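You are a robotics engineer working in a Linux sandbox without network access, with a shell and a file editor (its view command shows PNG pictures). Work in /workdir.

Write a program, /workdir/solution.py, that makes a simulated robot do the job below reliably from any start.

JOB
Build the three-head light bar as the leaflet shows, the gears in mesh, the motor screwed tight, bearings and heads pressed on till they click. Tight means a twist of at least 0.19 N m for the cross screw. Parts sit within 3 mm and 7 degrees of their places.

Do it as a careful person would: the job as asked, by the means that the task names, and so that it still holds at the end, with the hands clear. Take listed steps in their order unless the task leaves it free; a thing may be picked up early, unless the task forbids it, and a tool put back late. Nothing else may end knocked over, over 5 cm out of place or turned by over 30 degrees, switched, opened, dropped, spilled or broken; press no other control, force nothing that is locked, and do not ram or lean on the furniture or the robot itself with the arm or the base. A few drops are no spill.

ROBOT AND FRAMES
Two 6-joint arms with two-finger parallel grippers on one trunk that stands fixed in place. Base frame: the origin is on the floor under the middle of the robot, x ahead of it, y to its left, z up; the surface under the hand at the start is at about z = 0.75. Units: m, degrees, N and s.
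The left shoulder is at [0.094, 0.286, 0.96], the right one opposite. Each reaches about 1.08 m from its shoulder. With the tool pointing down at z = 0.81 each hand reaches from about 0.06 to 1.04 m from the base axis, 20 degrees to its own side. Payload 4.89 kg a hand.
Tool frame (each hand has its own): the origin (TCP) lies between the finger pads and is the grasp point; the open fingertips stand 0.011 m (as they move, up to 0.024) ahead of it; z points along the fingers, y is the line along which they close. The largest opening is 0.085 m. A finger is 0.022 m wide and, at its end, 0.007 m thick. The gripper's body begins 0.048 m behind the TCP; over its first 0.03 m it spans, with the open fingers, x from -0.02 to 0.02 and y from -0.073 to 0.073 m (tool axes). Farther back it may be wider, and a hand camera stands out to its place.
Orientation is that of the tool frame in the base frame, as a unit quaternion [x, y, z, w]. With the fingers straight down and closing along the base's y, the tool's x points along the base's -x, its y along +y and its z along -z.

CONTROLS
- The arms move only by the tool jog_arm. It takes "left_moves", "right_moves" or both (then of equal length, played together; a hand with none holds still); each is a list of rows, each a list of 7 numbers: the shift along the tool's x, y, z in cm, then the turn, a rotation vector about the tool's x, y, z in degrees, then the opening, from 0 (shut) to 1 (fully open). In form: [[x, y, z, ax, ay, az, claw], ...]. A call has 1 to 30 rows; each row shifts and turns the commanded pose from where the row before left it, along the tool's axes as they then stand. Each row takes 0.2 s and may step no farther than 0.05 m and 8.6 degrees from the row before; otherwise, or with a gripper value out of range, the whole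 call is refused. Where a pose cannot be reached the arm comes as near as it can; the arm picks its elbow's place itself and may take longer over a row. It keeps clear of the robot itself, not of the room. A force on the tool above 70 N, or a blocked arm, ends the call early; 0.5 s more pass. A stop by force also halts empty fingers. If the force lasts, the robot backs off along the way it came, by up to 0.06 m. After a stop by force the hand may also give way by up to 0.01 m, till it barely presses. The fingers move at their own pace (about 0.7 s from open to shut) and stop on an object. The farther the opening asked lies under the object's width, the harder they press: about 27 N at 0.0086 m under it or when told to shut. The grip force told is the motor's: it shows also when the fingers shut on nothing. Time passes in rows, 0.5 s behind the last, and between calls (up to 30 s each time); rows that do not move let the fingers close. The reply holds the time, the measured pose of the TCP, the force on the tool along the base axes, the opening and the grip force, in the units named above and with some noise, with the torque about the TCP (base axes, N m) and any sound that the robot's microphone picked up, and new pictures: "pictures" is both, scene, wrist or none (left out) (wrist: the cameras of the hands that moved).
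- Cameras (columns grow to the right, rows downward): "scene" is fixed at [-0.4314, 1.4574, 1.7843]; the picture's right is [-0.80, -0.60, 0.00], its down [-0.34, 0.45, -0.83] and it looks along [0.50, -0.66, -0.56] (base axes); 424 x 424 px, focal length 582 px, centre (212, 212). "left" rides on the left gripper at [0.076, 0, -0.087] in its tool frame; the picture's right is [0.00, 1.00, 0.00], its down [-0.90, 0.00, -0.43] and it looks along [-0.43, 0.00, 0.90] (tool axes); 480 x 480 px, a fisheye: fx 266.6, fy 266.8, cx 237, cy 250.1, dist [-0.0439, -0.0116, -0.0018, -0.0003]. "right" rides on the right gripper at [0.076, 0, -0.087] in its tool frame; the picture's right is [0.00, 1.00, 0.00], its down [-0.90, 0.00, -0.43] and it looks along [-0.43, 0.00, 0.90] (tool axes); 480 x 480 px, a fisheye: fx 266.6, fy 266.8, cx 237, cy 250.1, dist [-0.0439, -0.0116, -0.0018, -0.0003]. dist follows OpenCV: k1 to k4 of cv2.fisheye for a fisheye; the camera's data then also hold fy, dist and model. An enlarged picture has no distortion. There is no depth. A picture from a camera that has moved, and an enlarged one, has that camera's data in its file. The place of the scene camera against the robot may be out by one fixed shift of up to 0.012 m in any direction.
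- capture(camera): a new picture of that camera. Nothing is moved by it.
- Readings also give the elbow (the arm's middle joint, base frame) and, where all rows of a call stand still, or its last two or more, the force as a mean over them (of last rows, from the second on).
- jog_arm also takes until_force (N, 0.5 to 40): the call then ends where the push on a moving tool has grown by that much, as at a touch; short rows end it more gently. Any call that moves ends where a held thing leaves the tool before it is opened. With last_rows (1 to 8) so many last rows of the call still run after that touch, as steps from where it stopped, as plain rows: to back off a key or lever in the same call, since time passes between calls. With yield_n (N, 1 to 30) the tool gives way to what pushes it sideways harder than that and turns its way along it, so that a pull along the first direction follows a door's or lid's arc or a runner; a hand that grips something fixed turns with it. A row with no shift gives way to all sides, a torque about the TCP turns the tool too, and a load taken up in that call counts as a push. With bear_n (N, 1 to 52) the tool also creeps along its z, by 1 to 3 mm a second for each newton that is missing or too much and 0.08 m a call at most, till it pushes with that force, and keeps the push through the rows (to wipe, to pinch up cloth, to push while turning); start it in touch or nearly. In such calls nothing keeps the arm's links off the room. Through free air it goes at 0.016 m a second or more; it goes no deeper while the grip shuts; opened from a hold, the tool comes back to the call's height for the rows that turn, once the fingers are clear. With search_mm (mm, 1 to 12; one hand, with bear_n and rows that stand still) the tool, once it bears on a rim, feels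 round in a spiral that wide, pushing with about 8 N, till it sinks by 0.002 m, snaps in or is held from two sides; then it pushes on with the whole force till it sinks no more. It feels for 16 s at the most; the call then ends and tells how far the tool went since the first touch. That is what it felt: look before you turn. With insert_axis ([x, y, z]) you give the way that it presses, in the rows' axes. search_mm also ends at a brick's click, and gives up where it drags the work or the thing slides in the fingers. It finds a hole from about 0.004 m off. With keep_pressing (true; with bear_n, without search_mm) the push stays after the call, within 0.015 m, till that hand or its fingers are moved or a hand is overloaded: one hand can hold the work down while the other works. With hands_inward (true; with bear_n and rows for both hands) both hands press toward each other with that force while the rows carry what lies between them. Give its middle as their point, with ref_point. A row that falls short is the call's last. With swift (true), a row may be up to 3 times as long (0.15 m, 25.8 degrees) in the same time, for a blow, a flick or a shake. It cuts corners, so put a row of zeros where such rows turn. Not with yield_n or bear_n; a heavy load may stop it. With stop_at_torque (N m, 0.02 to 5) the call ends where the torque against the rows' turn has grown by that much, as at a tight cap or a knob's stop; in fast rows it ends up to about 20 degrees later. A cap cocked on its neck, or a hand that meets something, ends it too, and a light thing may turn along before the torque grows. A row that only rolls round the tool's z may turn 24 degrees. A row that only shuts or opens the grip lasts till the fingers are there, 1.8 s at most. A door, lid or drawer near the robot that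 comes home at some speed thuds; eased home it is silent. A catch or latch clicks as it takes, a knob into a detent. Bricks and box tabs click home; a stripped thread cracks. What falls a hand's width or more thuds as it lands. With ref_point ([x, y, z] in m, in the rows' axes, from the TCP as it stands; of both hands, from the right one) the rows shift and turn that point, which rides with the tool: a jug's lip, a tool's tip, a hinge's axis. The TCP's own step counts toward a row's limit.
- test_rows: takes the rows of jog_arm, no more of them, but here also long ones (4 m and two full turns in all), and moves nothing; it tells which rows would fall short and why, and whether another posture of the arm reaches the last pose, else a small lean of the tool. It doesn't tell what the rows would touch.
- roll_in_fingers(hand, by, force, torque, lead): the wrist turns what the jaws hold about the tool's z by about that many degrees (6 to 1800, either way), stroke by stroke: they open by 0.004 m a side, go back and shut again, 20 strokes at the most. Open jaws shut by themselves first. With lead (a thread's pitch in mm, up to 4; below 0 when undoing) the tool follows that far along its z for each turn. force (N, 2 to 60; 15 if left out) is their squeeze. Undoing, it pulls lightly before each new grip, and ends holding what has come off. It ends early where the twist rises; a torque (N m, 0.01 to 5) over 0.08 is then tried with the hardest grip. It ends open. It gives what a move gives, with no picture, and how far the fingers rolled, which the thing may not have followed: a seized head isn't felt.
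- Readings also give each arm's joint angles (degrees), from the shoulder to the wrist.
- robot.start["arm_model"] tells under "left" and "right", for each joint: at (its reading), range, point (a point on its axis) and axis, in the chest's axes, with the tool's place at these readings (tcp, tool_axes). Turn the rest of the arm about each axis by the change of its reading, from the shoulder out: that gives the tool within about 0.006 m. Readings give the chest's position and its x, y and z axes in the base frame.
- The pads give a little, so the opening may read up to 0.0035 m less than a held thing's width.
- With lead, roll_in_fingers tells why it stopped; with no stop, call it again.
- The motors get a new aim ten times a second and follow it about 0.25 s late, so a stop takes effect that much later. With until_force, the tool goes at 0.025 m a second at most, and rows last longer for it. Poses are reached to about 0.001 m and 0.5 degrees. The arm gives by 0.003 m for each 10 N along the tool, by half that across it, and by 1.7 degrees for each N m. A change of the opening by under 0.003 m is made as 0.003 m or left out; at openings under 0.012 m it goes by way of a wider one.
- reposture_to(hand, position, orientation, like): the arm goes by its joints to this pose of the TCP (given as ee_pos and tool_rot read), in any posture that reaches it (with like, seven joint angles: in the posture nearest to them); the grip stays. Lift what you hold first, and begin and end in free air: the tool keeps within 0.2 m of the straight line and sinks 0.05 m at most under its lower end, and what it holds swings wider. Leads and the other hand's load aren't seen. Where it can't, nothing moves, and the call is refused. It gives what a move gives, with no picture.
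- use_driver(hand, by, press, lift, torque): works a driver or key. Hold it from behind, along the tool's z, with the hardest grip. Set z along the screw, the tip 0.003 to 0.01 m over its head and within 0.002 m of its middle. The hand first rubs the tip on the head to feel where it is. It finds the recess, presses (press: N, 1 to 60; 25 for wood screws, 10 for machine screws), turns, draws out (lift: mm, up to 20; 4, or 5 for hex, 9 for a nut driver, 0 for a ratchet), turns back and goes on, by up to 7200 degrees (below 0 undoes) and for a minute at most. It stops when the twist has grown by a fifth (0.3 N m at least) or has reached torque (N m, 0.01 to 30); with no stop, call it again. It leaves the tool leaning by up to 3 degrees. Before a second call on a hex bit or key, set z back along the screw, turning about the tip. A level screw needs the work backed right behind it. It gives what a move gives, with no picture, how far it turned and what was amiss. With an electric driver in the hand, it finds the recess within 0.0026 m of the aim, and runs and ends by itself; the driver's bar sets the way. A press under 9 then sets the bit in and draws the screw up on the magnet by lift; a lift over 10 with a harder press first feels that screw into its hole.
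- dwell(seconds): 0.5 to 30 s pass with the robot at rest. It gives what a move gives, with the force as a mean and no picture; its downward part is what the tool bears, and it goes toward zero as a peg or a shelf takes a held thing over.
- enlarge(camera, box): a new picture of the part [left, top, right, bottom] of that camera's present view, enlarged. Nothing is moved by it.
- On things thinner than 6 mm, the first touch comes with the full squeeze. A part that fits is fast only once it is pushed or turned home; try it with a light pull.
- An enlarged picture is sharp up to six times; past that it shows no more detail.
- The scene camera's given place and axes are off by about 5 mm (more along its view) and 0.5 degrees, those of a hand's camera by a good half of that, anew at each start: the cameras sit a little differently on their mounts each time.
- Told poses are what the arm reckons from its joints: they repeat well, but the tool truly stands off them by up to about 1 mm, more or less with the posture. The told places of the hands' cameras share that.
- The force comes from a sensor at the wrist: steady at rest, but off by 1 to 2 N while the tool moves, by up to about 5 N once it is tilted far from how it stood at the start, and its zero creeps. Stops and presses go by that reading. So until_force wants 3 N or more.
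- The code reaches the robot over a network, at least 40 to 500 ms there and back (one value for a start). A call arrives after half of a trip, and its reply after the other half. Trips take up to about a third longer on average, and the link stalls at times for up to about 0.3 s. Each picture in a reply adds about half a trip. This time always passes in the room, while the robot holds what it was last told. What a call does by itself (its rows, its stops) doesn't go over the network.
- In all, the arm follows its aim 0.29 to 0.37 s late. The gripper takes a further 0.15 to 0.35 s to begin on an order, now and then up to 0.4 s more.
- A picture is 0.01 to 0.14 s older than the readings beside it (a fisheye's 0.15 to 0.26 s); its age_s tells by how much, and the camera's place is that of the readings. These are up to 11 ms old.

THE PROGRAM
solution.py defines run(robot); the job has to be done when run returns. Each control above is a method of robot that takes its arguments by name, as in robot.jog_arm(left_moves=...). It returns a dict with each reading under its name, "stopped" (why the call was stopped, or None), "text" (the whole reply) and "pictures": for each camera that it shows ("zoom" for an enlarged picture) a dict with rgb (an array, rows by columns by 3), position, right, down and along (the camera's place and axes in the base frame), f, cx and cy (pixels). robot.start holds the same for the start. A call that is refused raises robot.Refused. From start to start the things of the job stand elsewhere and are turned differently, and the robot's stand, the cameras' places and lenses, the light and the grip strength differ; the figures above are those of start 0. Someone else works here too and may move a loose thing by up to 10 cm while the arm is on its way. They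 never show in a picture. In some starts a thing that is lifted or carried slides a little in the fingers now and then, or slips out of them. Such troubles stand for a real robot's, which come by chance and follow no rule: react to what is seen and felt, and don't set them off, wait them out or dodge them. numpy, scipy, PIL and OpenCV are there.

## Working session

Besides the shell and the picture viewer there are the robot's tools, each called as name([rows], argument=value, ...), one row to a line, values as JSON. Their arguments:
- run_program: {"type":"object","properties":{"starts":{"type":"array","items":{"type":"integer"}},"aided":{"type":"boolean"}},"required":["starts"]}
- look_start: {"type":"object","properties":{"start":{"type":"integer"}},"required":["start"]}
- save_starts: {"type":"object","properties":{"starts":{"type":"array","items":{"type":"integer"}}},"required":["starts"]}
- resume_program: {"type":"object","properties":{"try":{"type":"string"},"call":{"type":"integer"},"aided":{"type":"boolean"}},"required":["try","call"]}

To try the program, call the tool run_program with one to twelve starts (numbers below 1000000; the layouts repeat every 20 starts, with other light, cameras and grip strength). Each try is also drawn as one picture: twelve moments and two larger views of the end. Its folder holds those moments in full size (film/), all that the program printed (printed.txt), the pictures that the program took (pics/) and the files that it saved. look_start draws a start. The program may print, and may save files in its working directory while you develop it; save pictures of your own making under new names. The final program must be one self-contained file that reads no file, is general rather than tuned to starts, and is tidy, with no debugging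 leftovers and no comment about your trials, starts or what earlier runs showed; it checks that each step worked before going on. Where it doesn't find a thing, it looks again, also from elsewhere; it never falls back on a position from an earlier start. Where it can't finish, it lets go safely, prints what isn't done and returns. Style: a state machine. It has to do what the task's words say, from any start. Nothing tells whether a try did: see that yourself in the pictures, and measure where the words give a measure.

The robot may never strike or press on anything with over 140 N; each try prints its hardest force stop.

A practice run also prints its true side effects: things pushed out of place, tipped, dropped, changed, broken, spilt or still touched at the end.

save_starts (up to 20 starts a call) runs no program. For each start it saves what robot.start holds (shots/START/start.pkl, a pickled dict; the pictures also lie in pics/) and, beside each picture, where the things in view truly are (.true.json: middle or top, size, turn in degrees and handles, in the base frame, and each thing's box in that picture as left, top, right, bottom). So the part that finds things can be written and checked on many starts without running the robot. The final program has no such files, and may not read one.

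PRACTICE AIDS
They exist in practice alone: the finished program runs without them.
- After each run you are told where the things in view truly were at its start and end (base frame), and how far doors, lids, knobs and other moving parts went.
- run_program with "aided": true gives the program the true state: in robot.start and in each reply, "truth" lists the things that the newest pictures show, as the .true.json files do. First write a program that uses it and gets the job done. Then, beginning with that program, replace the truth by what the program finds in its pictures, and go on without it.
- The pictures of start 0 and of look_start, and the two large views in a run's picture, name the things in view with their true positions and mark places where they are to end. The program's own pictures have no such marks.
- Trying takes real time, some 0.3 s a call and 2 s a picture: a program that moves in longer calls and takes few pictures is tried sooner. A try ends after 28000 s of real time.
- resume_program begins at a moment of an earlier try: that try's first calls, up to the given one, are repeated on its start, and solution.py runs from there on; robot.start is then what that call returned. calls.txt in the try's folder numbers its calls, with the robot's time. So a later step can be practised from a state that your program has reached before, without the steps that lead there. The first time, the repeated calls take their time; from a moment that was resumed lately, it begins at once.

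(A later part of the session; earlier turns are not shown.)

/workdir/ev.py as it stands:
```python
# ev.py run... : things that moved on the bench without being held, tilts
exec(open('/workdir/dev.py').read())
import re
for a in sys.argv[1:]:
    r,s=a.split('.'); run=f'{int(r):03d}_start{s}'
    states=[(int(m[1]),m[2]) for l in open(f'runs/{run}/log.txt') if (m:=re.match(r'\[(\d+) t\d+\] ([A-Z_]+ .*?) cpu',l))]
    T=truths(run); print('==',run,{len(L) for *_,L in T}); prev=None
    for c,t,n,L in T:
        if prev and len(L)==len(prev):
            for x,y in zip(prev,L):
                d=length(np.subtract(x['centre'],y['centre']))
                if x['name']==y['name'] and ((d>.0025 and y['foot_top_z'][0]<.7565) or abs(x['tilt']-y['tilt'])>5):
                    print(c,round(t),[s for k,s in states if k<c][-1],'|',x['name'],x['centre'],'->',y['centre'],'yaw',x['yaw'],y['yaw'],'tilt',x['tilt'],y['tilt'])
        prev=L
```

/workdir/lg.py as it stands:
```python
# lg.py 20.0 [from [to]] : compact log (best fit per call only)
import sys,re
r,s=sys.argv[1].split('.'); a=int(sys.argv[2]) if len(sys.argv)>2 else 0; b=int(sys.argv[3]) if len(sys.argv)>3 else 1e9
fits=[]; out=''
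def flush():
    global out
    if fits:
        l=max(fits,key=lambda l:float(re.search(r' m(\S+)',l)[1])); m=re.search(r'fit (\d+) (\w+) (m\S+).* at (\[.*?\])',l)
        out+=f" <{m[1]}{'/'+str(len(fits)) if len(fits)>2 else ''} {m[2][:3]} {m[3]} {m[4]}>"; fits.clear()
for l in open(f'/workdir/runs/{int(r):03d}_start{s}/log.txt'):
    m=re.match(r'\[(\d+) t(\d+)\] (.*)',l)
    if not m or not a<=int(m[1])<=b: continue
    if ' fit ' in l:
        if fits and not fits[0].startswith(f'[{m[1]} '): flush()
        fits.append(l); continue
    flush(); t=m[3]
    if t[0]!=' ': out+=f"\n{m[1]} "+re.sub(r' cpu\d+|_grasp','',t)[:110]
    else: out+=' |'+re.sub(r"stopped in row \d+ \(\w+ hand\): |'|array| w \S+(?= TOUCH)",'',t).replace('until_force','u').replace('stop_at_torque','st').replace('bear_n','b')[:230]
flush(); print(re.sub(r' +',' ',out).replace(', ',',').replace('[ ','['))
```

run_program(starts=[28,29,30,31,32,33,34,5,3], aided=true)

```text
start 28: the program ran to its end; ended at 1355 s after 536 calls; force stops 0; side effects: none; picture: runs/022_start28/film.png
truly, at the start (base frame, m): short bar chassis middle [0.595, 0.25, 0.783], turned -90.0 degrees; geared spindle middle [0.754, 0.346, 0.785], turned 53.0 degrees; geared spindle middle [0.565, 0.695, 0.785], turned -97.0 degrees; geared spindle middle [0.804, 0.559, 0.785], turned 5.0 degrees; idler gear middle [0.622, 0.601, 0.76], turned 137.0 degrees; motor sleeve middle [0.644, 0.478, 0.763], turned 28.0 degrees; end block middle [0.787, 0.091, 0.768], turned -32.0 degrees; idler gear middle [0.481, 0.343, 0.76], turned 1.0 degrees; motor sleeve middle [0.505, 0.253, 0.763], turned -7.0 degrees; end block middle [0.448, 0.195, 0.768], turned 72.0 degrees; drive motor middle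 [0.522, 0.507, 0.772], turned -17.0 degrees; ball bearing middle [0.429, 0.582, 0.756], turned -120.0 degrees; beam head middle [0.505, -0.111, 0.77], turned -85.0 degrees; ball bearing middle [0.715, 0.195, 0.756], turned 173.0 degrees; beam head middle [0.554, -0.002, 0.77], turned 73.0 degrees; ball bearing middle [0.705, 0.705, 0.756], turned 160.0 degrees
truly, at the end (base frame, m): short bar chassis middle [0.594, 0.251, 0.783], turned -90.0 degrees; geared spindle middle [0.754, 0.346, 0.785], turned 53.0 degrees; geared spindle middle [0.565, 0.695, 0.785], turned -97.0 degrees; geared spindle middle [0.804, 0.559, 0.785], turned 5.0 degrees; idler gear middle [0.622, 0.601, 0.76], turned 137.0 degrees; motor sleeve middle [0.644, 0.478, 0.763], turned 28.0 degrees; end block middle [0.787, 0.091, 0.768], turned -32.0 degrees; idler gear middle [0.481, 0.343, 0.76], turned 1.0 degrees; motor sleeve middle [0.505, 0.253, 0.763], turned -7.0 degrees; end block middle [0.448, 0.195, 0.768], turned 72.0 degrees; drive motor middle [0.522, 0.507, 0.772], turned -17.0 degrees; ball bearing middle [0.593, 0.337, 0.789], turned 17.0 degrees; beam head middle [0.505, -0.111, 0.77], turned -85.0 degrees; ball bearing middle [0.711, 0.257, 0.756], turned 68.0 degrees; beam head middle [0.554, -0.002, 0.77], turned 73.0 degrees; ball bearing middle [0.705, 0.705, 0.756], turned 160.0 degrees
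[81 t211 bearing1_check] check: _sd2() takes 1 positional argument but 2 were given
[150 t378 bearing1_check] check: _sd2() takes 1 positional argument but 2 were given
[220 t545 bearing1_check] check: _sd2() takes 1 positional argument but 2 were given
[286 t704 bearing1_check] check: _sd2() takes 1 positional argument but 2 were given
[357 t874 bearing1_check] check: _sd2() takes 1 positional argument but 2 were given
[427 t1043 bearing1_check] check: _sd2() takes 1 positional argument but 2 were given
[520 t1309 bearing1_seat] seat: the bearing does not go in
[530 t1339 bearing1_seat] seat: the bearing does not go in
[536 t1355 bearing1_survey] dev limit
[536 t1355 bearing1_survey] Not done: bearing 1, bearing 2, bearing 3, spindle 1, spindle 2, spindle 3, idler 1, idler 2, sleeve 1, sleeve 2, motor 1, screw 1, screw 2, screw 1 t

start 29: the program ran to its end; ended at 1502 s after 691 calls; force stops 0; side effects: none; picture: runs/022_start29/film.png
truly, at the start (base frame, m): short bar chassis middle [0.495, 0.138, 0.783], turned -90.0 degrees; geared spindle middle [0.383, 0.584, 0.785], turned 92.0 degrees; geared spindle middle [0.753, 0.405, 0.785], turned -3.0 degrees; geared spindle middle [0.654, 0.24, 0.785], turned -169.0 degrees; idler gear middle [0.347, 0.056, 0.76], turned 57.0 degrees; motor sleeve middle [0.611, 0.064, 0.763], turned -98.0 degrees; end block middle [0.414, -0.034, 0.768], turned 178.0 degrees; idler gear middle [0.372, 0.238, 0.76], turned 33.0 degrees; motor sleeve middle [0.635, 0.168, 0.763], turned 71.0 degrees; end block middle [0.682, 0.013, 0.768], turned 162.0 degrees; drive motor middle [0.359, 0.457, 0.772], turned -145.0 degrees; ball bearing middle [0.754, 0.488, 0.756], turned -121.0 degrees; beam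 head middle [0.517, -0.095, 0.77], turned 3.0 degrees; ball bearing middle [0.708, 0.565, 0.756], turned -30.0 degrees; beam head middle [0.512, -0.263, 0.77], turned -167.0 degrees; ball bearing middle [0.441, 0.381, 0.756], turned -73.0 degrees
truly, at the end (base frame, m): short bar chassis middle [0.49, 0.142, 0.783], turned -89.0 degrees; geared spindle middle [0.383, 0.584, 0.785], turned 92.0 degrees; geared spindle middle [0.753, 0.405, 0.785], turned -3.0 degrees; geared spindle middle [0.705, 0.21, 0.784], turned -168.0 degrees; idler gear middle [0.347, 0.056, 0.76], turned 57.0 degrees; motor sleeve middle [0.611, 0.064, 0.763], turned -98.0 degrees; end block middle [0.414, -0.034, 0.768], turned 178.0 degrees; idler gear middle [0.372, 0.238, 0.76], turned 33.0 degrees; motor sleeve middle [0.635, 0.168, 0.763], turned 71.0 degrees; end block middle [0.682, 0.013, 0.768], turned 162.0 degrees; drive motor middle [0.359, 0.457, 0.772], turned -145.0 degrees; ball bearing middle [0.489, 0.228, 0.789], turned -42.0 degrees; ball bearing middle [0.708, 0.565, 0.756], turned -30.0 degrees; beam head middle [0.512, -0.263, 0.77], turned -167.0 degrees; ball bearing middle [0.441, 0.381, 0.756], turned -73.0 degrees; beam head middle [0.414, -0.21, 0.77], turned -24.0 degrees
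[80 t190 bearing1_check] check: _sd2() takes 1 positional argument but 2 were given
[148 t336 bearing1_check] check: _sd2() takes 1 positional argument but 2 were given
[215 t478 bearing1_check] check: _sd2() takes 1 positional argument but 2 were given
[282 t621 bearing1_check] check: _sd2() takes 1 positional argument but 2 were given
[348 t764 bearing1_check] check: _sd2() takes 1 positional argument but 2 were given
[417 t910 bearing1_check] check: _sd2() takes 1 positional argument but 2 were given
[486 t1058 bearing1_check] check: _sd2() takes 1 positional argument but 2 were given
[557 t1209 bearing1_check] check: _sd2() takes 1 positional argument but 2 were given
[623 t1353 bearing1_check] check: _sd2() takes 1 positional argument but 2 were given
[691 t1502 bearing1_check] check: _sd2() takes 1 positional argument but 2 were given
[691 t1502 bearing1_recover] dev limit
[691 t1502 bearing1_recover] Not done: bearing 1, bearing 2, bearing 3, spindle 1, spindle 2, spindle 3, idler 1, idler 2, sleeve 1, sleeve 2, motor 1, screw 1, screw 2, screw 1 t

start 30: the program ran to its end; ended at 1625 s after 709 calls; force stops 0; side effects: none; picture: runs/022_start30/film.png
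truly, at the start (base frame, m): short bar chassis middle [0.488, 0.163, 0.783], turned -87.0 degrees; geared spindle middle [0.423, 0.568, 0.785], turned -93.0 degrees; geared spindle middle [0.793, 0.4, 0.785], turned -144.0 degrees; geared spindle middle [0.519, 0.532, 0.785], turned -144.0 degrees; idler gear middle [0.482, 0.439, 0.76], turned 108.0 degrees; motor sleeve middle [0.398, 0.076, 0.763], turned -7.0 degrees; end block middle [0.674, 0.278, 0.768], turned 132.0 degrees; idler gear middle [0.337, 0.208, 0.76], turned 116.0 degrees; motor sleeve middle [0.579, 0.278, 0.763], turned -99.0 degrees; end block middle [0.632, 0.15, 0.768], turned -58.0 degrees; drive motor middle [0.352, 0.447, 0.772], turned 92.0 degrees; ball bearing middle [0.691, 0.423, 0.756], turned -50.0 degrees; beam head middle [0.652, 0.067, 0.77], turned 165.0 degrees; ball bearing middle [0.684, 0.371, 0.756], turned -107.0 degrees; beam head middle [0.426, -0.233, 0.77], turned 20.0 degrees; ball bearing middle [0.596, 0.614, 0.756], turned 139.0 degrees
truly, at the end (base frame, m): short bar chassis middle [0.485, 0.164, 0.783], turned -86.0 degrees; geared spindle middle [0.423, 0.568, 0.785], turned -93.0 degrees; geared spindle middle [0.793, 0.4, 0.785], turned -144.0 degrees; geared spindle middle [0.519, 0.532, 0.785], turned -144.0 degrees; idler gear middle [0.482, 0.439, 0.76], turned 108.0 degrees; end block middle [0.674, 0.278, 0.768], turned 132.0 degrees; idler gear middle [0.337, 0.208, 0.76], turned 116.0 degrees; motor sleeve middle [0.579, 0.278, 0.763], turned -99.0 degrees; end block middle [0.632, 0.15, 0.768], turned -58.0 degrees; drive motor middle [0.352, 0.447, 0.772], turned 92.0 degrees; ball bearing middle [0.691, 0.423, 0.756], turned -50.0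 degrees; beam head middle [0.652, 0.067, 0.77], turned 165.0 degrees; ball bearing middle [0.684, 0.371, 0.756], turned -107.0 degrees; beam head middle [0.426, -0.233, 0.77], turned 20.0 degrees; ball bearing middle [0.48, 0.249, 0.789], turned -131.0 degrees; beam head middle [0.644, -0.283, 0.77], turned -70.0 degrees
[82 t206 bearing1_check] check: _sd2() takes 1 positional argument but 2 were given
[152 t364 bearing1_check] check: _sd2() takes 1 positional argument but 2 were given
[221 t519 bearing1_check] check: _sd2() takes 1 positional argument but 2 were given
[292 t678 bearing1_check] check: _sd2() takes 1 positional argument but 2 were given
[363 t838 bearing1_check] check: _sd2() takes 1 positional argument but 2 were given
[432 t994 bearing1_check] check: _sd2() takes 1 positional argument but 2 were given
[501 t1150 bearing1_check] check: _sd2() takes 1 positional argument but 2 were given
[568 t1305 bearing1_check] check: _sd2() takes 1 positional argument but 2 were given
[637 t1461 bearing1_check] check: _sd2() takes 1 positional argument but 2 were given
[709 t1625 bearing1_check] check: _sd2() takes 1 positional argument but 2 were given
[709 t1625 bearing1_recover] dev limit
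[709 t1625 bearing1_recover] Not done: bearing 1, bearing 2, bearing 3, spindle 1, spindle 2, spindle 3, idler 1, idler 2, sleeve 1, sleeve 2, motor 1, screw 1, screw 2, screw 1 t

start 31: the program ran to its end; ended at 1352 s after 603 calls; force stops 0; side effects: lb bearing0 is still touched; lb bearing1 is still touched; picture: runs/022_start31/film.png
truly, at the start (base frame, m): short bar chassis middle [0.545, 0.05, 0.783], turned -90.0 degrees; geared spindle middle [0.504, 0.322, 0.785], turned 158.0 degrees; geared spindle middle [0.502, 0.461, 0.785], turned 102.0 degrees; geared spindle middle [0.631, 0.293, 0.791], turned -52.0 degrees; idler gear middle [0.656, 0.098, 0.76], turned -71.0 degrees; motor sleeve middle [0.456, 0.002, 0.763], turned -105.0 degrees; end block middle [0.725, 0.069, 0.768], turned -173.0 degrees; idler gear middle [0.43, 0.095, 0.76], turned 83.0 degrees; motor sleeve middle [0.44, -0.209, 0.763], turned -4.0 degrees; end block middle [0.664, -0.092, 0.768], turned -152.0 degrees; drive motor middle [0.378, 0.188, 0.772], turned -161.0 degrees; ball bearing middle [0.791, 0.365, 0.756], turned -13.0 degrees; beam head middle [0.574, -0.328, 0.77], turned -171.0 degrees; ball bearing middle [0.739, 0.205, 0.756], turned -102.0 degrees; beam head middle [0.505, -0.242, 0.77], turned 65.0 degrees; ball bearing middle [0.777, 0.288, 0.756], turned -12.0 degrees
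truly, at the end (base frame, m): short bar chassis middle [0.543, 0.055, 0.783], turned -89.0 degrees; geared spindle middle [0.504, 0.322, 0.785], turned 158.0 degrees; geared spindle middle [0.502, 0.461, 0.785], turned 102.0 degrees; geared spindle middle [0.631, 0.293, 0.791], turned -52.0 degrees; idler gear middle [0.656, 0.098, 0.76], turned -71.0 degrees; motor sleeve middle [0.456, 0.002, 0.763], turned -105.0 degrees; end block middle [0.725, 0.069, 0.768], turned -173.0 degrees; idler gear middle [0.43, 0.095, 0.76], turned 83.0 degrees; motor sleeve middle [0.44, -0.209, 0.763], turned -4.0 degrees; drive motor middle [0.378, 0.188, 0.772], turned -161.0 degrees; ball bearing middle [0.542, 0.14, 0.789], turned -152.0 degrees; beam head middle [0.574, -0.328, 0.77], turned -171.0 degrees; ball bearing middle [0.54, 0.141, 0.801], turned -164.0 degrees; beam head middle [0.505, -0.242, 0.77], turned 65.0 degrees; ball bearing middle [0.777, 0.288, 0.756], turned -12.0 degrees; beam head middle [0.557, -0.429, 0.77], turned 114.0 degrees
[81 t188 bearing1_check] check: _sd2() takes 1 positional argument but 2 were given
[148 t332 bearing1_check] check: _sd2() takes 1 positional argument but 2 were given
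[217 t479 bearing1_check] check: _sd2() takes 1 positional argument but 2 were given
[287 t626 bearing1_check] check: _sd2() takes 1 positional argument but 2 were given
[356 t772 bearing1_check] check: _sd2() takes 1 positional argument but 2 were given
[428 t925 bearing1_check] check: _sd2() takes 1 positional argument but 2 were given
[497 t1070 bearing1_check] check: _sd2() takes 1 positional argument but 2 were given
[593 t1324 bearing1_seat] seat: the bearing does not go in
[603 t1352 bearing1_seat] seat: the bearing does not go in
[603 t1352 bearing1_recover] dev limit
[603 t1352 bearing1_recover] Not done: bearing 1, bearing 2, bearing 3, spindle 1, spindle 2, spindle 3, idler 1, idler 2, sleeve 1, sleeve 2, motor 1, screw 1, screw 2, screw 1 t

start 32: the program ran to its end; ended at 1224 s after 521 calls; force stops 0; side effects: lb bearing0 is still touched; picture: runs/022_start32/film.png
truly, at the start (base frame, m): short bar chassis middle [0.592, 0.19, 0.783], turned -94.0 degrees; geared spindle middle [0.884, 0.461, 0.785], turned -27.0 degrees; geared spindle middle [0.687, 0.539, 0.791], turned -67.0 degrees; geared spindle middle [0.773, 0.44, 0.785], turned -69.0 degrees; idler gear middle [0.589, 0.446, 0.76], turned -92.0 degrees; motor sleeve middle [0.43, 0.4, 0.763], turned -86.0 degrees; end block middle [0.777, 0.305, 0.768], turned -58.0 degrees; idler gear middle [0.451, 0.3, 0.76], turned 131.0 degrees; motor sleeve middle [0.684, -0.032, 0.763], turned -83.0 degrees; end block middle [0.754, 0.14, 0.768], turned -2.0 degrees; drive motor middle [0.502, 0.473, 0.772], turned 166.0 degrees; ball bearing middle [0.493, 0.135, 0.756], turned -173.0 degrees; beam head middle [0.81, 0.181, 0.77], turned -85.0 degrees; ball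 bearing middle [0.526, 0.585, 0.756], turned -100.0 degrees; beam head middle [0.626, -0.184, 0.77], turned 112.0 degrees; ball bearing middle [0.579, 0.666, 0.756], turned -12.0 degrees
truly, at the end (base frame, m): short bar chassis middle [0.591, 0.19, 0.783], turned -94.0 degrees; geared spindle middle [0.884, 0.461, 0.785], turned -27.0 degrees; geared spindle middle [0.687, 0.539, 0.791], turned -67.0 degrees; geared spindle middle [0.773, 0.44, 0.785], turned -69.0 degrees; idler gear middle [0.589, 0.446, 0.76], turned -92.0 degrees; motor sleeve middle [0.43, 0.4, 0.763], turned -86.0 degrees; end block middle [0.777, 0.305, 0.768], turned -58.0 degrees; idler gear middle [0.451, 0.3, 0.76], turned 131.0 degrees; motor sleeve middle [0.684, -0.032, 0.763], turned -83.0 degrees; end block middle [0.754, 0.14, 0.768], turned -2.0 degrees; drive motor middle [0.502, 0.473, 0.772], turned 166.0 degrees; ball bearing middle [0.594, 0.275, 0.801], turned 40.0 degrees; beam head middle [0.81, 0.181, 0.77], turned -85.0 degrees; ball bearing middle [0.526, 0.585, 0.756], turned -100.0 degrees; beam head middle [0.626, -0.184, 0.77], turned 112.0 degrees; ball bearing middle [0.597, 0.276, 0.789], turned -146.0 degrees
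[81 t198 bearing1_check] check: _sd2() takes 1 positional argument but 2 were given
[148 t345 bearing1_check] check: _sd2() takes 1 positional argument but 2 were given
[215 t491 bearing1_check] check: _sd2() takes 1 positional argument but 2 were given
[286 t647 bearing1_check] check: _sd2() takes 1 positional argument but 2 were given
[357 t801 bearing1_check] check: _sd2() takes 1 positional argument but 2 were given
[449 t1046 bearing1_seat] seat: the bearing does not go in
[461 t1078 bearing1_seat] seat: the bearing does not go in
[521 t1224 bearing1_seat] seat: the bearing does not go in
[521 t1224 bearing1_recover] dev limit
[521 t1224 bearing1_recover] Not done: bearing 1, bearing 2, bearing 3, spindle 1, spindle 2, spindle 3, idler 1, idler 2, sleeve 1, sleeve 2, motor 1, screw 1, screw 2, screw 1 t

start 33: the program ran to its end; ended at 1120 s after 475 calls; force stops 0; side effects: lb bearing0 is still touched; lb bearing1 is still touched; picture: runs/022_start33/film.png
truly, at the start (base frame, m): short bar chassis middle [0.462, 0.119, 0.783], turned -91.0 degrees; geared spindle middle [0.726, 0.563, 0.785], turned 70.0 degrees; geared spindle middle [0.534, 0.397, 0.785], turned -93.0 degrees; geared spindle middle [0.588, 0.653, 0.785], turned -32.0 degrees; idler gear middle [0.346, 0.244, 0.76], turned 83.0 degrees; motor sleeve middle [0.344, 0.356, 0.763], turned -1.0 degrees; end block middle [0.633, 0.28, 0.768], turned 144.0 degrees; idler gear middle [0.402, 0.546, 0.76], turned -7.0 degrees; motor sleeve middle [0.643, 0.009, 0.763], turned 69.0 degrees; end block middle [0.593, 0.149, 0.768], turned 14.0 degrees; drive motor middle [0.335, 0.506, 0.772], turned 177.0 degrees; ball bearing middle [0.682, 0.475, 0.756],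 turned -80.0 degrees; beam head middle [0.385, -0.222, 0.77], turned -166.0 degrees; ball bearing middle [0.397, 0.61, 0.756], turned -118.0 degrees; beam head middle [0.436, -0.126, 0.77], turned 126.0 degrees; ball bearing middle [0.537, 0.471, 0.756], turned -170.0 degrees
truly, at the end (base frame, m): short bar chassis middle [0.462, 0.119, 0.783], turned -91.0 degrees; geared spindle middle [0.726, 0.563, 0.785], turned 70.0 degrees; geared spindle middle [0.534, 0.397, 0.785], turned -93.0 degrees; geared spindle middle [0.588, 0.653, 0.785], turned -32.0 degrees; idler gear middle [0.346, 0.244, 0.76], turned 83.0 degrees; motor sleeve middle [0.344, 0.356, 0.763], turned -1.0 degrees; end block middle [0.633, 0.28, 0.768], turned 144.0 degrees; idler gear middle [0.402, 0.546, 0.76], turned -7.0 degrees; motor sleeve middle [0.643, 0.009, 0.763], turned 69.0 degrees; end block middle [0.593, 0.149, 0.768], turned 14.0 degrees; drive motor middle [0.335, 0.506, 0.772], turned 177.0 degrees; ball bearing middle [0.457, 0.202, 0.802], turned 132.0 degrees; beam head middle [0.385, -0.222, 0.77], turned -166.0 degrees; ball bearing middle [0.464, 0.205, 0.789], turned -79.0 degrees; ball bearing middle [0.537, 0.471, 0.756], turned -170.0 degrees; beam head middle [0.523, -0.211, 0.77], turned 38.0 degrees
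[83 t200 bearing1_check] check: _sd2() takes 1 positional argument but 2 were given
[155 t358 bearing1_check] check: _sd2() takes 1 positional argument but 2 were given
[226 t512 bearing1_check] check: _sd2() takes 1 positional argument but 2 were given
[297 t667 bearing1_check] check: _sd2() takes 1 positional argument but 2 were given
[390 t917 bearing1_seat] seat: the bearing does not go in
[400 t946 bearing1_seat] seat: the bearing does not go in
[463 t1098 bearing1_seat] seat: the bearing does not go in
[475 t1120 bearing1_seat] seat: the bearing does not go in
[475 t1120 bearing1_recover] dev limit
[475 t1120 bearing1_recover] Not done: bearing 1, bearing 2, bearing 3, spindle 1, spindle 2, spindle 3, idler 1, idler 2, sleeve 1, sleeve 2, motor 1, screw 1, screw 2, screw 1 t

start 34: the program ran to its end; ended at 1195 s after 530 calls; force stops 0; side effects: none; picture: runs/022_start34/film.png
truly, at the start (base frame, m): short bar chassis middle [0.545, 0.2, 0.783], turned -90.0 degrees; geared spindle middle [0.45, 0.682, 0.785], turned 59.0 degrees; geared spindle middle [0.758, 0.431, 0.785], turned -89.0 degrees; geared spindle middle [0.66, 0.428, 0.791], turned -40.0 degrees; idler gear middle [0.363, 0.362, 0.76], turned -81.0 degrees; motor sleeve middle [0.462, 0.276, 0.763], turned 9.0 degrees; end block middle [0.69, 0.243, 0.768], turned 121.0 degrees; idler gear middle [0.442, 0.343, 0.76], turned 27.0 degrees; motor sleeve middle [0.445, -0.168, 0.763], turned -40.0 degrees; end block middle [0.684, 0.31, 0.768], turned -90.0 degrees; drive motor middle [0.506, 0.548, 0.772], turned 86.0 degrees; ball bearing middle [0.417, 0.51, 0.756], turned -59.0 degrees; beam head middle [0.572, -0.18, 0.77], turned 33.0 degrees; ball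 bearing middle [0.73, 0.624, 0.756], turned -94.0 degrees; beam head middle [0.428, -0.106, 0.77], turned -144.0 degrees; ball bearing middle [0.485, 0.468, 0.756], turned -126.0 degrees
truly, at the end (base frame, m): short bar chassis middle [0.543, 0.2, 0.783], turned -89.0 degrees; geared spindle middle [0.45, 0.682, 0.785], turned 59.0 degrees; geared spindle middle [0.758, 0.431, 0.785], turned -89.0 degrees; geared spindle middle [0.66, 0.428, 0.791], turned -40.0 degrees; idler gear middle [0.363, 0.362, 0.76], turned -81.0 degrees; motor sleeve middle [0.462, 0.276, 0.763], turned 9.0 degrees; end block middle [0.69, 0.243, 0.768], turned 121.0 degrees; idler gear middle [0.442, 0.343, 0.76], turned 27.0 degrees; motor sleeve middle [0.445, -0.168, 0.763], turned -40.0 degrees; end block middle [0.684, 0.31, 0.768], turned -90.0 degrees; drive motor middle [0.506, 0.548, 0.772], turned 86.0 degrees; ball bearing middle [0.417, 0.51, 0.756], turned -59.0 degrees; ball bearing middle [0.542, 0.286, 0.789], turned -56.0 degrees; beam head middle [0.428, -0.106, 0.77], turned -144.0 degrees; ball bearing middle [0.534, 0.455, 0.756], turned 135.0 degrees; beam head middle [0.655, -0.269, 0.77], turned 102.0 degrees
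[83 t193 bearing1_check] check: _sd2() takes 1 positional argument but 2 were given
[154 t343 bearing1_check] check: _sd2() takes 1 positional argument but 2 were given
[223 t488 bearing1_check] check: _sd2() takes 1 positional argument but 2 were given
[276 t612 bearing1_align] align: the left arm stopped: stopped in row 22 (left hand): the held thing left the tool; the commanded pose is now the measured one
[348 t762 bearing1_check] check: _sd2() takes 1 positional argument but 2 were given
[419 t911 bearing1_check] check: _sd2() takes 1 positional argument but 2 were given
[512 t1150 bearing1_seat] seat: the bearing does not go in
[524 t1181 bearing1_seat] seat: the bearing does not go in
[530 t1195 bearing1_survey] dev limit
[530 t1195 bearing1_survey] Not done: bearing 1, bearing 2, bearing 3, spindle 1, spindle 2, spindle 3, idler 1, idler 2, sleeve 1, sleeve 2, motor 1, screw 1, screw 2, screw 1 t

start 5: the program ran to its end; ended at 1209 s after 520 calls; force stops 0; side effects: lb bearing2 is still touched; picture: runs/022_start5/film.png
truly, at the start (base frame, m): short bar chassis middle [0.484, 0.097, 0.783], turned -88.0 degrees; geared spindle middle [0.515, 0.379, 0.785], turned 112.0 degrees; geared spindle middle [0.377, 0.487, 0.785], turned 5.0 degrees; geared spindle middle [0.491, 0.504, 0.785], turned 26.0 degrees; idler gear middle [0.357, 0.268, 0.76], turned 22.0 degrees; motor sleeve middle [0.578, 0.054, 0.763], turned -115.0 degrees; end block middle [0.683, 0.195, 0.768], turned 69.0 degrees; idler gear middle [0.369, 0.158, 0.76], turned -78.0 degrees; motor sleeve middle [0.319, -0.023, 0.763], turned 97.0 degrees; end block middle [0.372, 0.053, 0.768], turned -8.0 degrees; drive motor middle [0.398, 0.387, 0.772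], turned -2.0 degrees; ball bearing middle [0.694, 0.335, 0.756], turned 48.0 degrees; beam head middle [0.366, -0.19, 0.77], turned 14.0 degrees; ball bearing middle [0.59, -0.001, 0.756], turned -117.0 degrees; beam head middle [0.607, -0.319, 0.77], turned -52.0 degrees; ball bearing middle [0.702, 0.443, 0.756], turned 111.0 degrees
truly, at the end (base frame, m): short bar chassis middle [0.483, 0.099, 0.783], turned -87.0 degrees; geared spindle middle [0.515, 0.379, 0.785], turned 112.0 degrees; geared spindle middle [0.593, 0.597, 0.784], turned 51.0 degrees; geared spindle middle [0.491, 0.504, 0.785], turned 26.0 degrees; idler gear middle [0.357, 0.268, 0.76], turned 22.0 degrees; motor sleeve middle [0.578, 0.054, 0.763], turned -115.0 degrees; end block middle [0.683, 0.195, 0.768], turned 69.0 degrees; idler gear middle [0.369, 0.158, 0.76], turned -78.0 degrees; motor sleeve middle [0.319, -0.023, 0.763], turned 97.0 degrees; end block middle [0.372, 0.053, 0.768], turned -8.0 degrees; drive motor middle [0.398, 0.387, 0.772], turned -2.0 degrees; ball bearing middle [0.479, 0.185, 0.789], turned 48.0 degrees; beam head middle [0.366, -0.19, 0.77], turned 14.0 degrees; ball bearing middle [0.59, -0.001, 0.756], turned -117.0 degrees; beam head middle [0.607, -0.319, 0.77], turned -52.0 degrees; ball bearing middle [0.479, 0.182, 0.801], turned -2.0 degrees
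[131 t310 bearing1_check] check: _sd2() takes 1 positional argument but 2 were given
[200 t454 bearing1_check] check: _sd2() takes 1 positional argument but 2 were given
[270 t600 bearing1_check] check: _sd2() takes 1 positional argument but 2 were given
[343 t754 bearing1_check] check: _sd2() takes 1 positional argument but 2 were given
[438 t1005 bearing1_seat] seat: the bearing does not go in
[448 t1033 bearing1_seat] seat: the bearing does not go in
[510 t1182 bearing1_seat] seat: the bearing does not go in
[520 t1209 bearing1_seat] seat: the bearing does not go in
[520 t1209 bearing1_recover] dev limit
[520 t1209 bearing1_recover] Not done: bearing 1, bearing 2, bearing 3, spindle 1, spindle 2, spindle 3

start 3: the program ran to its end; ended at 487 s after 191 calls; force stops 0; side effects: none; picture: runs/022_start3/film.png
truly, at the start (base frame, m): short bar chassis middle [0.595, 0.01, 0.783], turned -89.0 degrees; geared spindle middle [0.785, 0.356, 0.785], turned 163.0 degrees; geared spindle middle [0.53, 0.519, 0.785], turned -3.0 degrees; geared spindle middle [0.67, 0.318, 0.791], turned -45.0 degrees; idler gear middle [0.54, 0.329, 0.76], turned 6.0 degrees; motor sleeve middle [0.479, 0.22, 0.763], turned 17.0 degrees; end block middle [0.753, -0.006, 0.768], turned -105.0 degrees; idler gear middle [0.404, 0.041, 0.76], turned 84.0 degrees; motor sleeve middle [0.424, 0.176, 0.763], turned 132.0 degrees; end block middle [0.729, -0.096, 0.768], turned 56.0 degrees; drive motor middle [0.752, 0.129, 0.772], turned -43.0 degrees; ball bearing middle [0.722, 0.05, 0.756], turned -172.0 degrees; beam head middle [0.492, 0.044, 0.77], turned -112.0 degrees; ball bearing middle [0.597, 0.404, 0.756], turned -131.0 degrees; beam head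 middle [0.65, -0.486, 0.77], turned 109.0 degrees; ball bearing middle [0.473, 0.408, 0.756], turned 73.0 degrees
truly, at the end (base frame, m): short bar chassis middle [0.595, 0.01, 0.783], turned -89.0 degrees; geared spindle middle [0.785, 0.356, 0.785], turned 163.0 degrees; geared spindle middle [0.53, 0.519, 0.785], turned -3.0 degrees; geared spindle middle [0.67, 0.318, 0.791], turned -45.0 degrees; idler gear middle [0.54, 0.329, 0.76], turned 6.0 degrees; motor sleeve middle [0.479, 0.22, 0.763], turned 17.0 degrees; end block middle [0.753, -0.006, 0.768], turned -105.0 degrees; idler gear middle [0.404, 0.041, 0.76], turned 84.0 degrees; motor sleeve middle [0.424, 0.176, 0.763], turned 132.0 degrees; end block middle [0.729, -0.096, 0.768], turned 56.0 degrees; drive motor middle [0.752, 0.129, 0.772], turned -43.0 degrees; ball bearing middle [0.722, 0.05, 0.756], turned -172.0 degrees; beam head middle [0.492, 0.044, 0.77], turned -112.0 degrees; ball bearing middle [0.597, 0.404, 0.756], turned -131.0 degrees; beam head middle [0.65, -0.486, 0.77], turned 109.0 degrees; ball bearing middle [0.473, 0.408, 0.756], turned 73.0 degrees
[135 t349 driverbackinit_fetch] fetch: the driver is not where it was
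[191 t487 end_review] Not done: head 1, head 2, head 3, end block 1, end block 2
```

```bash
cd /workdir; python3 lg.py 22.3 | sed -n '4,$p' | grep -v "CHOOSE\|done:" | cut -c1-600 | sed 's/ w 0.[0-9]*//g'; python3 lg.py 22.32 | sed -n '10,18p;40,56p' | cut -c1-260;  python3 ev.py 22.29 22.34 | cut -c1-200
```

```text
56 FETCH driver back in its stand right final merit5.9 yaw-47 tilt0 <006/3 DRI m0.78 [731.2 -212.2 750.1]> | {u: 6} [728.6 -212.5 918.4] F [-1.0,0.0,0.9]
65 offset [2. 0. 0.]
65 STOW driver back in its stand <011/6 DRI m0.98 [-0.1 -1. -168.4]> <014 STA m0.91 [730.4 -211.4 749.9]> | {u: 5} [730.4 -210.7 918.8] F [-0.4,-0.1,1.4] TOUCH
74 FETCH driver back in its stand right final merit6.0 yaw-77 tilt0 <017/3 DRI m0.61 [731.4 -210.3 750. ]> | {u: 6} [727.3 -211.4 919.1] F [-0.2,-0.3,1.4]
83 offset [0. 3. 0.]
83 STOW driver back in its stand <020/6 DRI m0.53 [-1.6 -0.7 -168.9]> <024 STA m0.95 [730.8 -210.7 750.2]> | {u: 5} [728.5 -211.3 919.3] F [0.1,-0.2,2.1] TOUCH
90 FETCH driver back in its stand right final merit5.9 yaw-57 tilt0 <027/3 DRI m0.75 [729.9 -211.4 750.3]> | {u: 6} [726.9 -208.4 919. ] F [0.5,0.2,0.4]
98 offset [-3. -2. 0.]
98 STOW driver back in its stand <030/6 DRI m0.67 [1.4 -0.1 -169. ]> <034 STA m0.72 [730. -210.7 750.2]> | {u: 5} [733. -211.7 973.1] F [-0.6,-1.0,2.1] TOUCH | {b: 5,search_mm: 5,insert_axis: [-0.01076167474559629,0.005320783384262451,0.999927935213757]} [731.4 -213.2 919.2] F [-0.6,-0.09,2.65] the right tool went since the first touch: [-0.0013,-0.0016,-0.054] it 
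106 FETCH driver back in its stand right final merit5.9 yaw-34 tilt0 <036/3 DRI m0.83 [731.4 -210.5 750.3]> | {u: 6} [731.2 -214.3 919.7] F [-0.4,0.2,0.7]
116 offset [7. 0. 0.]
116 STOW driver back in its stand <041/6 DRI m0.92 [-1.3 -0.2 -169.9]> <044 STA m0.93 [730. -210.8 750.2]> | {u: 5} [726.2 -204.3 983.9] F [-0.2,0.4,1.6] TOUCH | {u: 5} [723.8 -202. 984.1] F [-0.3,0.3,2.3] TOUCH | {u: 5} [728. -209. 973.9] F [1.1,-0.3,0.9] TOUCH | {b: 5,search_mm: 5,insert_axis: [0.016840239751887,-0.002902386017340307,0.9998539805794171]} [733.2 -208.8 919.8] F [1.27,-0.09,3.21] the right tool went since the first touch: [0.0058,0.0,-0.0541] it sank 
132 FETCH driver back in its stand right final merit6.0 yaw-60 tilt0 <046/3 DRI m0.42 [724.2 -203.9 750.1]>
135 >> fetch: the driver is not where it was
135 RECOVER driver back in its stand
136 SURVEY driver back in its stand | bench 048 22 + 0 clutter [5997] []
173 FETCH driver back in its stand right final merit5.9 yaw-47 tilt0 <050/3 DRI m0.82 [727.7 -210.2 750.1]> | {u: 6} [732.9 -209.3 918.4] F [0.1,0.4,1.2]
181 offset [0. 0. 0.]
181 STOW driver back in its stand <052/6 DRI m0.83 [-0.4 0. -168.7]> <058 STA m0.94 [728.5 -210.3 749.9]> | {u: 5} [728.5 -210.6 918.5] F [-0.1,0.4,1.9] TOUCH
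189 REVIEW <060/5 HEA m0.13 [595.6 -8.1 845. ]>
81 >> check: _sd2() takes 1 positional argument but 2 were given
81 RECOVER bearing 1
82 SURVEY bearing 1 | bench 010 21 + 1 clutter [3807,2693] []
119 CHOOSE bearing 1
119 INSPECT bearing 1 <011 BEA m0.92 [598.8 275.4 783.3]>
126 CHOOSE bearing 1
126 FETCH bearing 1 left final merit2.5 yaw116 tilt1 <012 BEA m0.92 [598.9 275.4 783.6]> | {u: 6} [598.6 275.7 809.4] F [0.1,-0.1,-0.2] w 0.0381 | {} [598. 275.5 840. ] F [0.1,0.0,-0.4] w 0.0253 heard: pop
132 ALIGN bearing 1 <013 BEA m0.91 [-0.6 0. -27.1]> <015 wor m0.83 [592.1 190.7 750.2]>
135 SEAT bearing 1 | {u: 5} [598.4 275.6 813.6] F [-0.1,0.0,0.2] w 0.0253 TOUCH | {b: 8} [598.3 275.6 811.9] F [-1.9,0.16,5.67] w 0.0253
272 SEAT bearing 1 | {u: 5} [597.7 275.8 812.1] F [0.0,0.3,1.1] w 0.0256 TOUCH
277 PRESS bearing 1 | {u: 4} [597.5 275.7 820.5] F [-0.2,0.4,1.4] w 0.0128 TOUCH | {b: 20} [597.7 275.8 820.2] F [-3.58,0.71,15.69] w 0.0128 | {b: 27} [597.4 276.2 819.2] F [-6.35,1.57,25.02] w 0.0128 heard: snap
285 CHECK bearing 1 <030 BEA m0.89 [597.3 275.8 783.3]>
286 >> check: _sd2() takes 1 positional argument but 2 were given
286 RECOVER bearing 1
287 SURVEY bearing 1 | bench 031 21 + 4 clutter [3857,2681] []
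324 CHOOSE bearing 1
324 INSPECT bearing 1 <032 BEA m0.90 [597.7 276. 783.5]>
331 CHOOSE bearing 1
331 FETCH bearing 1 left final merit2.3 yaw116 tilt1 <033 BEA m0.94 [597.6 275.8 783.7]> | {u: 6} [597.3 275.4 810.1] F [0.0,0.3,0.4] w 0.0381 | {} [597.4 276.1 840.1] F [0.1,0.6,0.0] w 0.0256 heard: pop
339 ALIGN bearing 1 <034 BEA m0.93 [-0.2 -0.1 -27.6]> <036 wor m0.84 [591.1 190.8 750. ]>
342 SEAT bearing 1 | {u: 5} [596.8 275.6 814.2] F [-0.8,0.8,-0.5] w 0.0256 TOUCH | {b: 8} [596.7 275.7 812.1] F [-2.06,1.04,6.15] w 0.0256
348 PRESS bearing 1 | {u: 4} [596.8 275.8 820.4] F [0.1,0.3,1.5] w 0.0128 TOUCH | {b: 20} [596.8 275.8 820.1] F [-3.7,0.98,15.99] w 0.0128 | {b: 27} [596.6 275.6 819.2] F [-6.41,1.33,24.15] w 0.0128 heard: snap
356 CHECK bearing 1 <037 BEA m0.90 [596.8 275.8 783.5]>
357 >> check: _sd2() takes 1 positional argument but 2 were given
357 RECOVER bearing 1
358 SURVEY bearing 1 | bench 038 20 + 5 clutter [3663,3361] []
== 022_start29 {16}
57 157 FETCH bearing 1 | geared spindle [0.654, 0.24, 0.785] -> [0.697, 0.215, 0.784] yaw -169.0 -168.0 tilt 0 20
== 022_start34 {16}
527 1190 SET_DOWN bearing 1 | ball bearing [0.535, 0.455, 0.785] -> [0.534, 0.455, 0.757] yaw 134.0 134.0 tilt 1 1
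```

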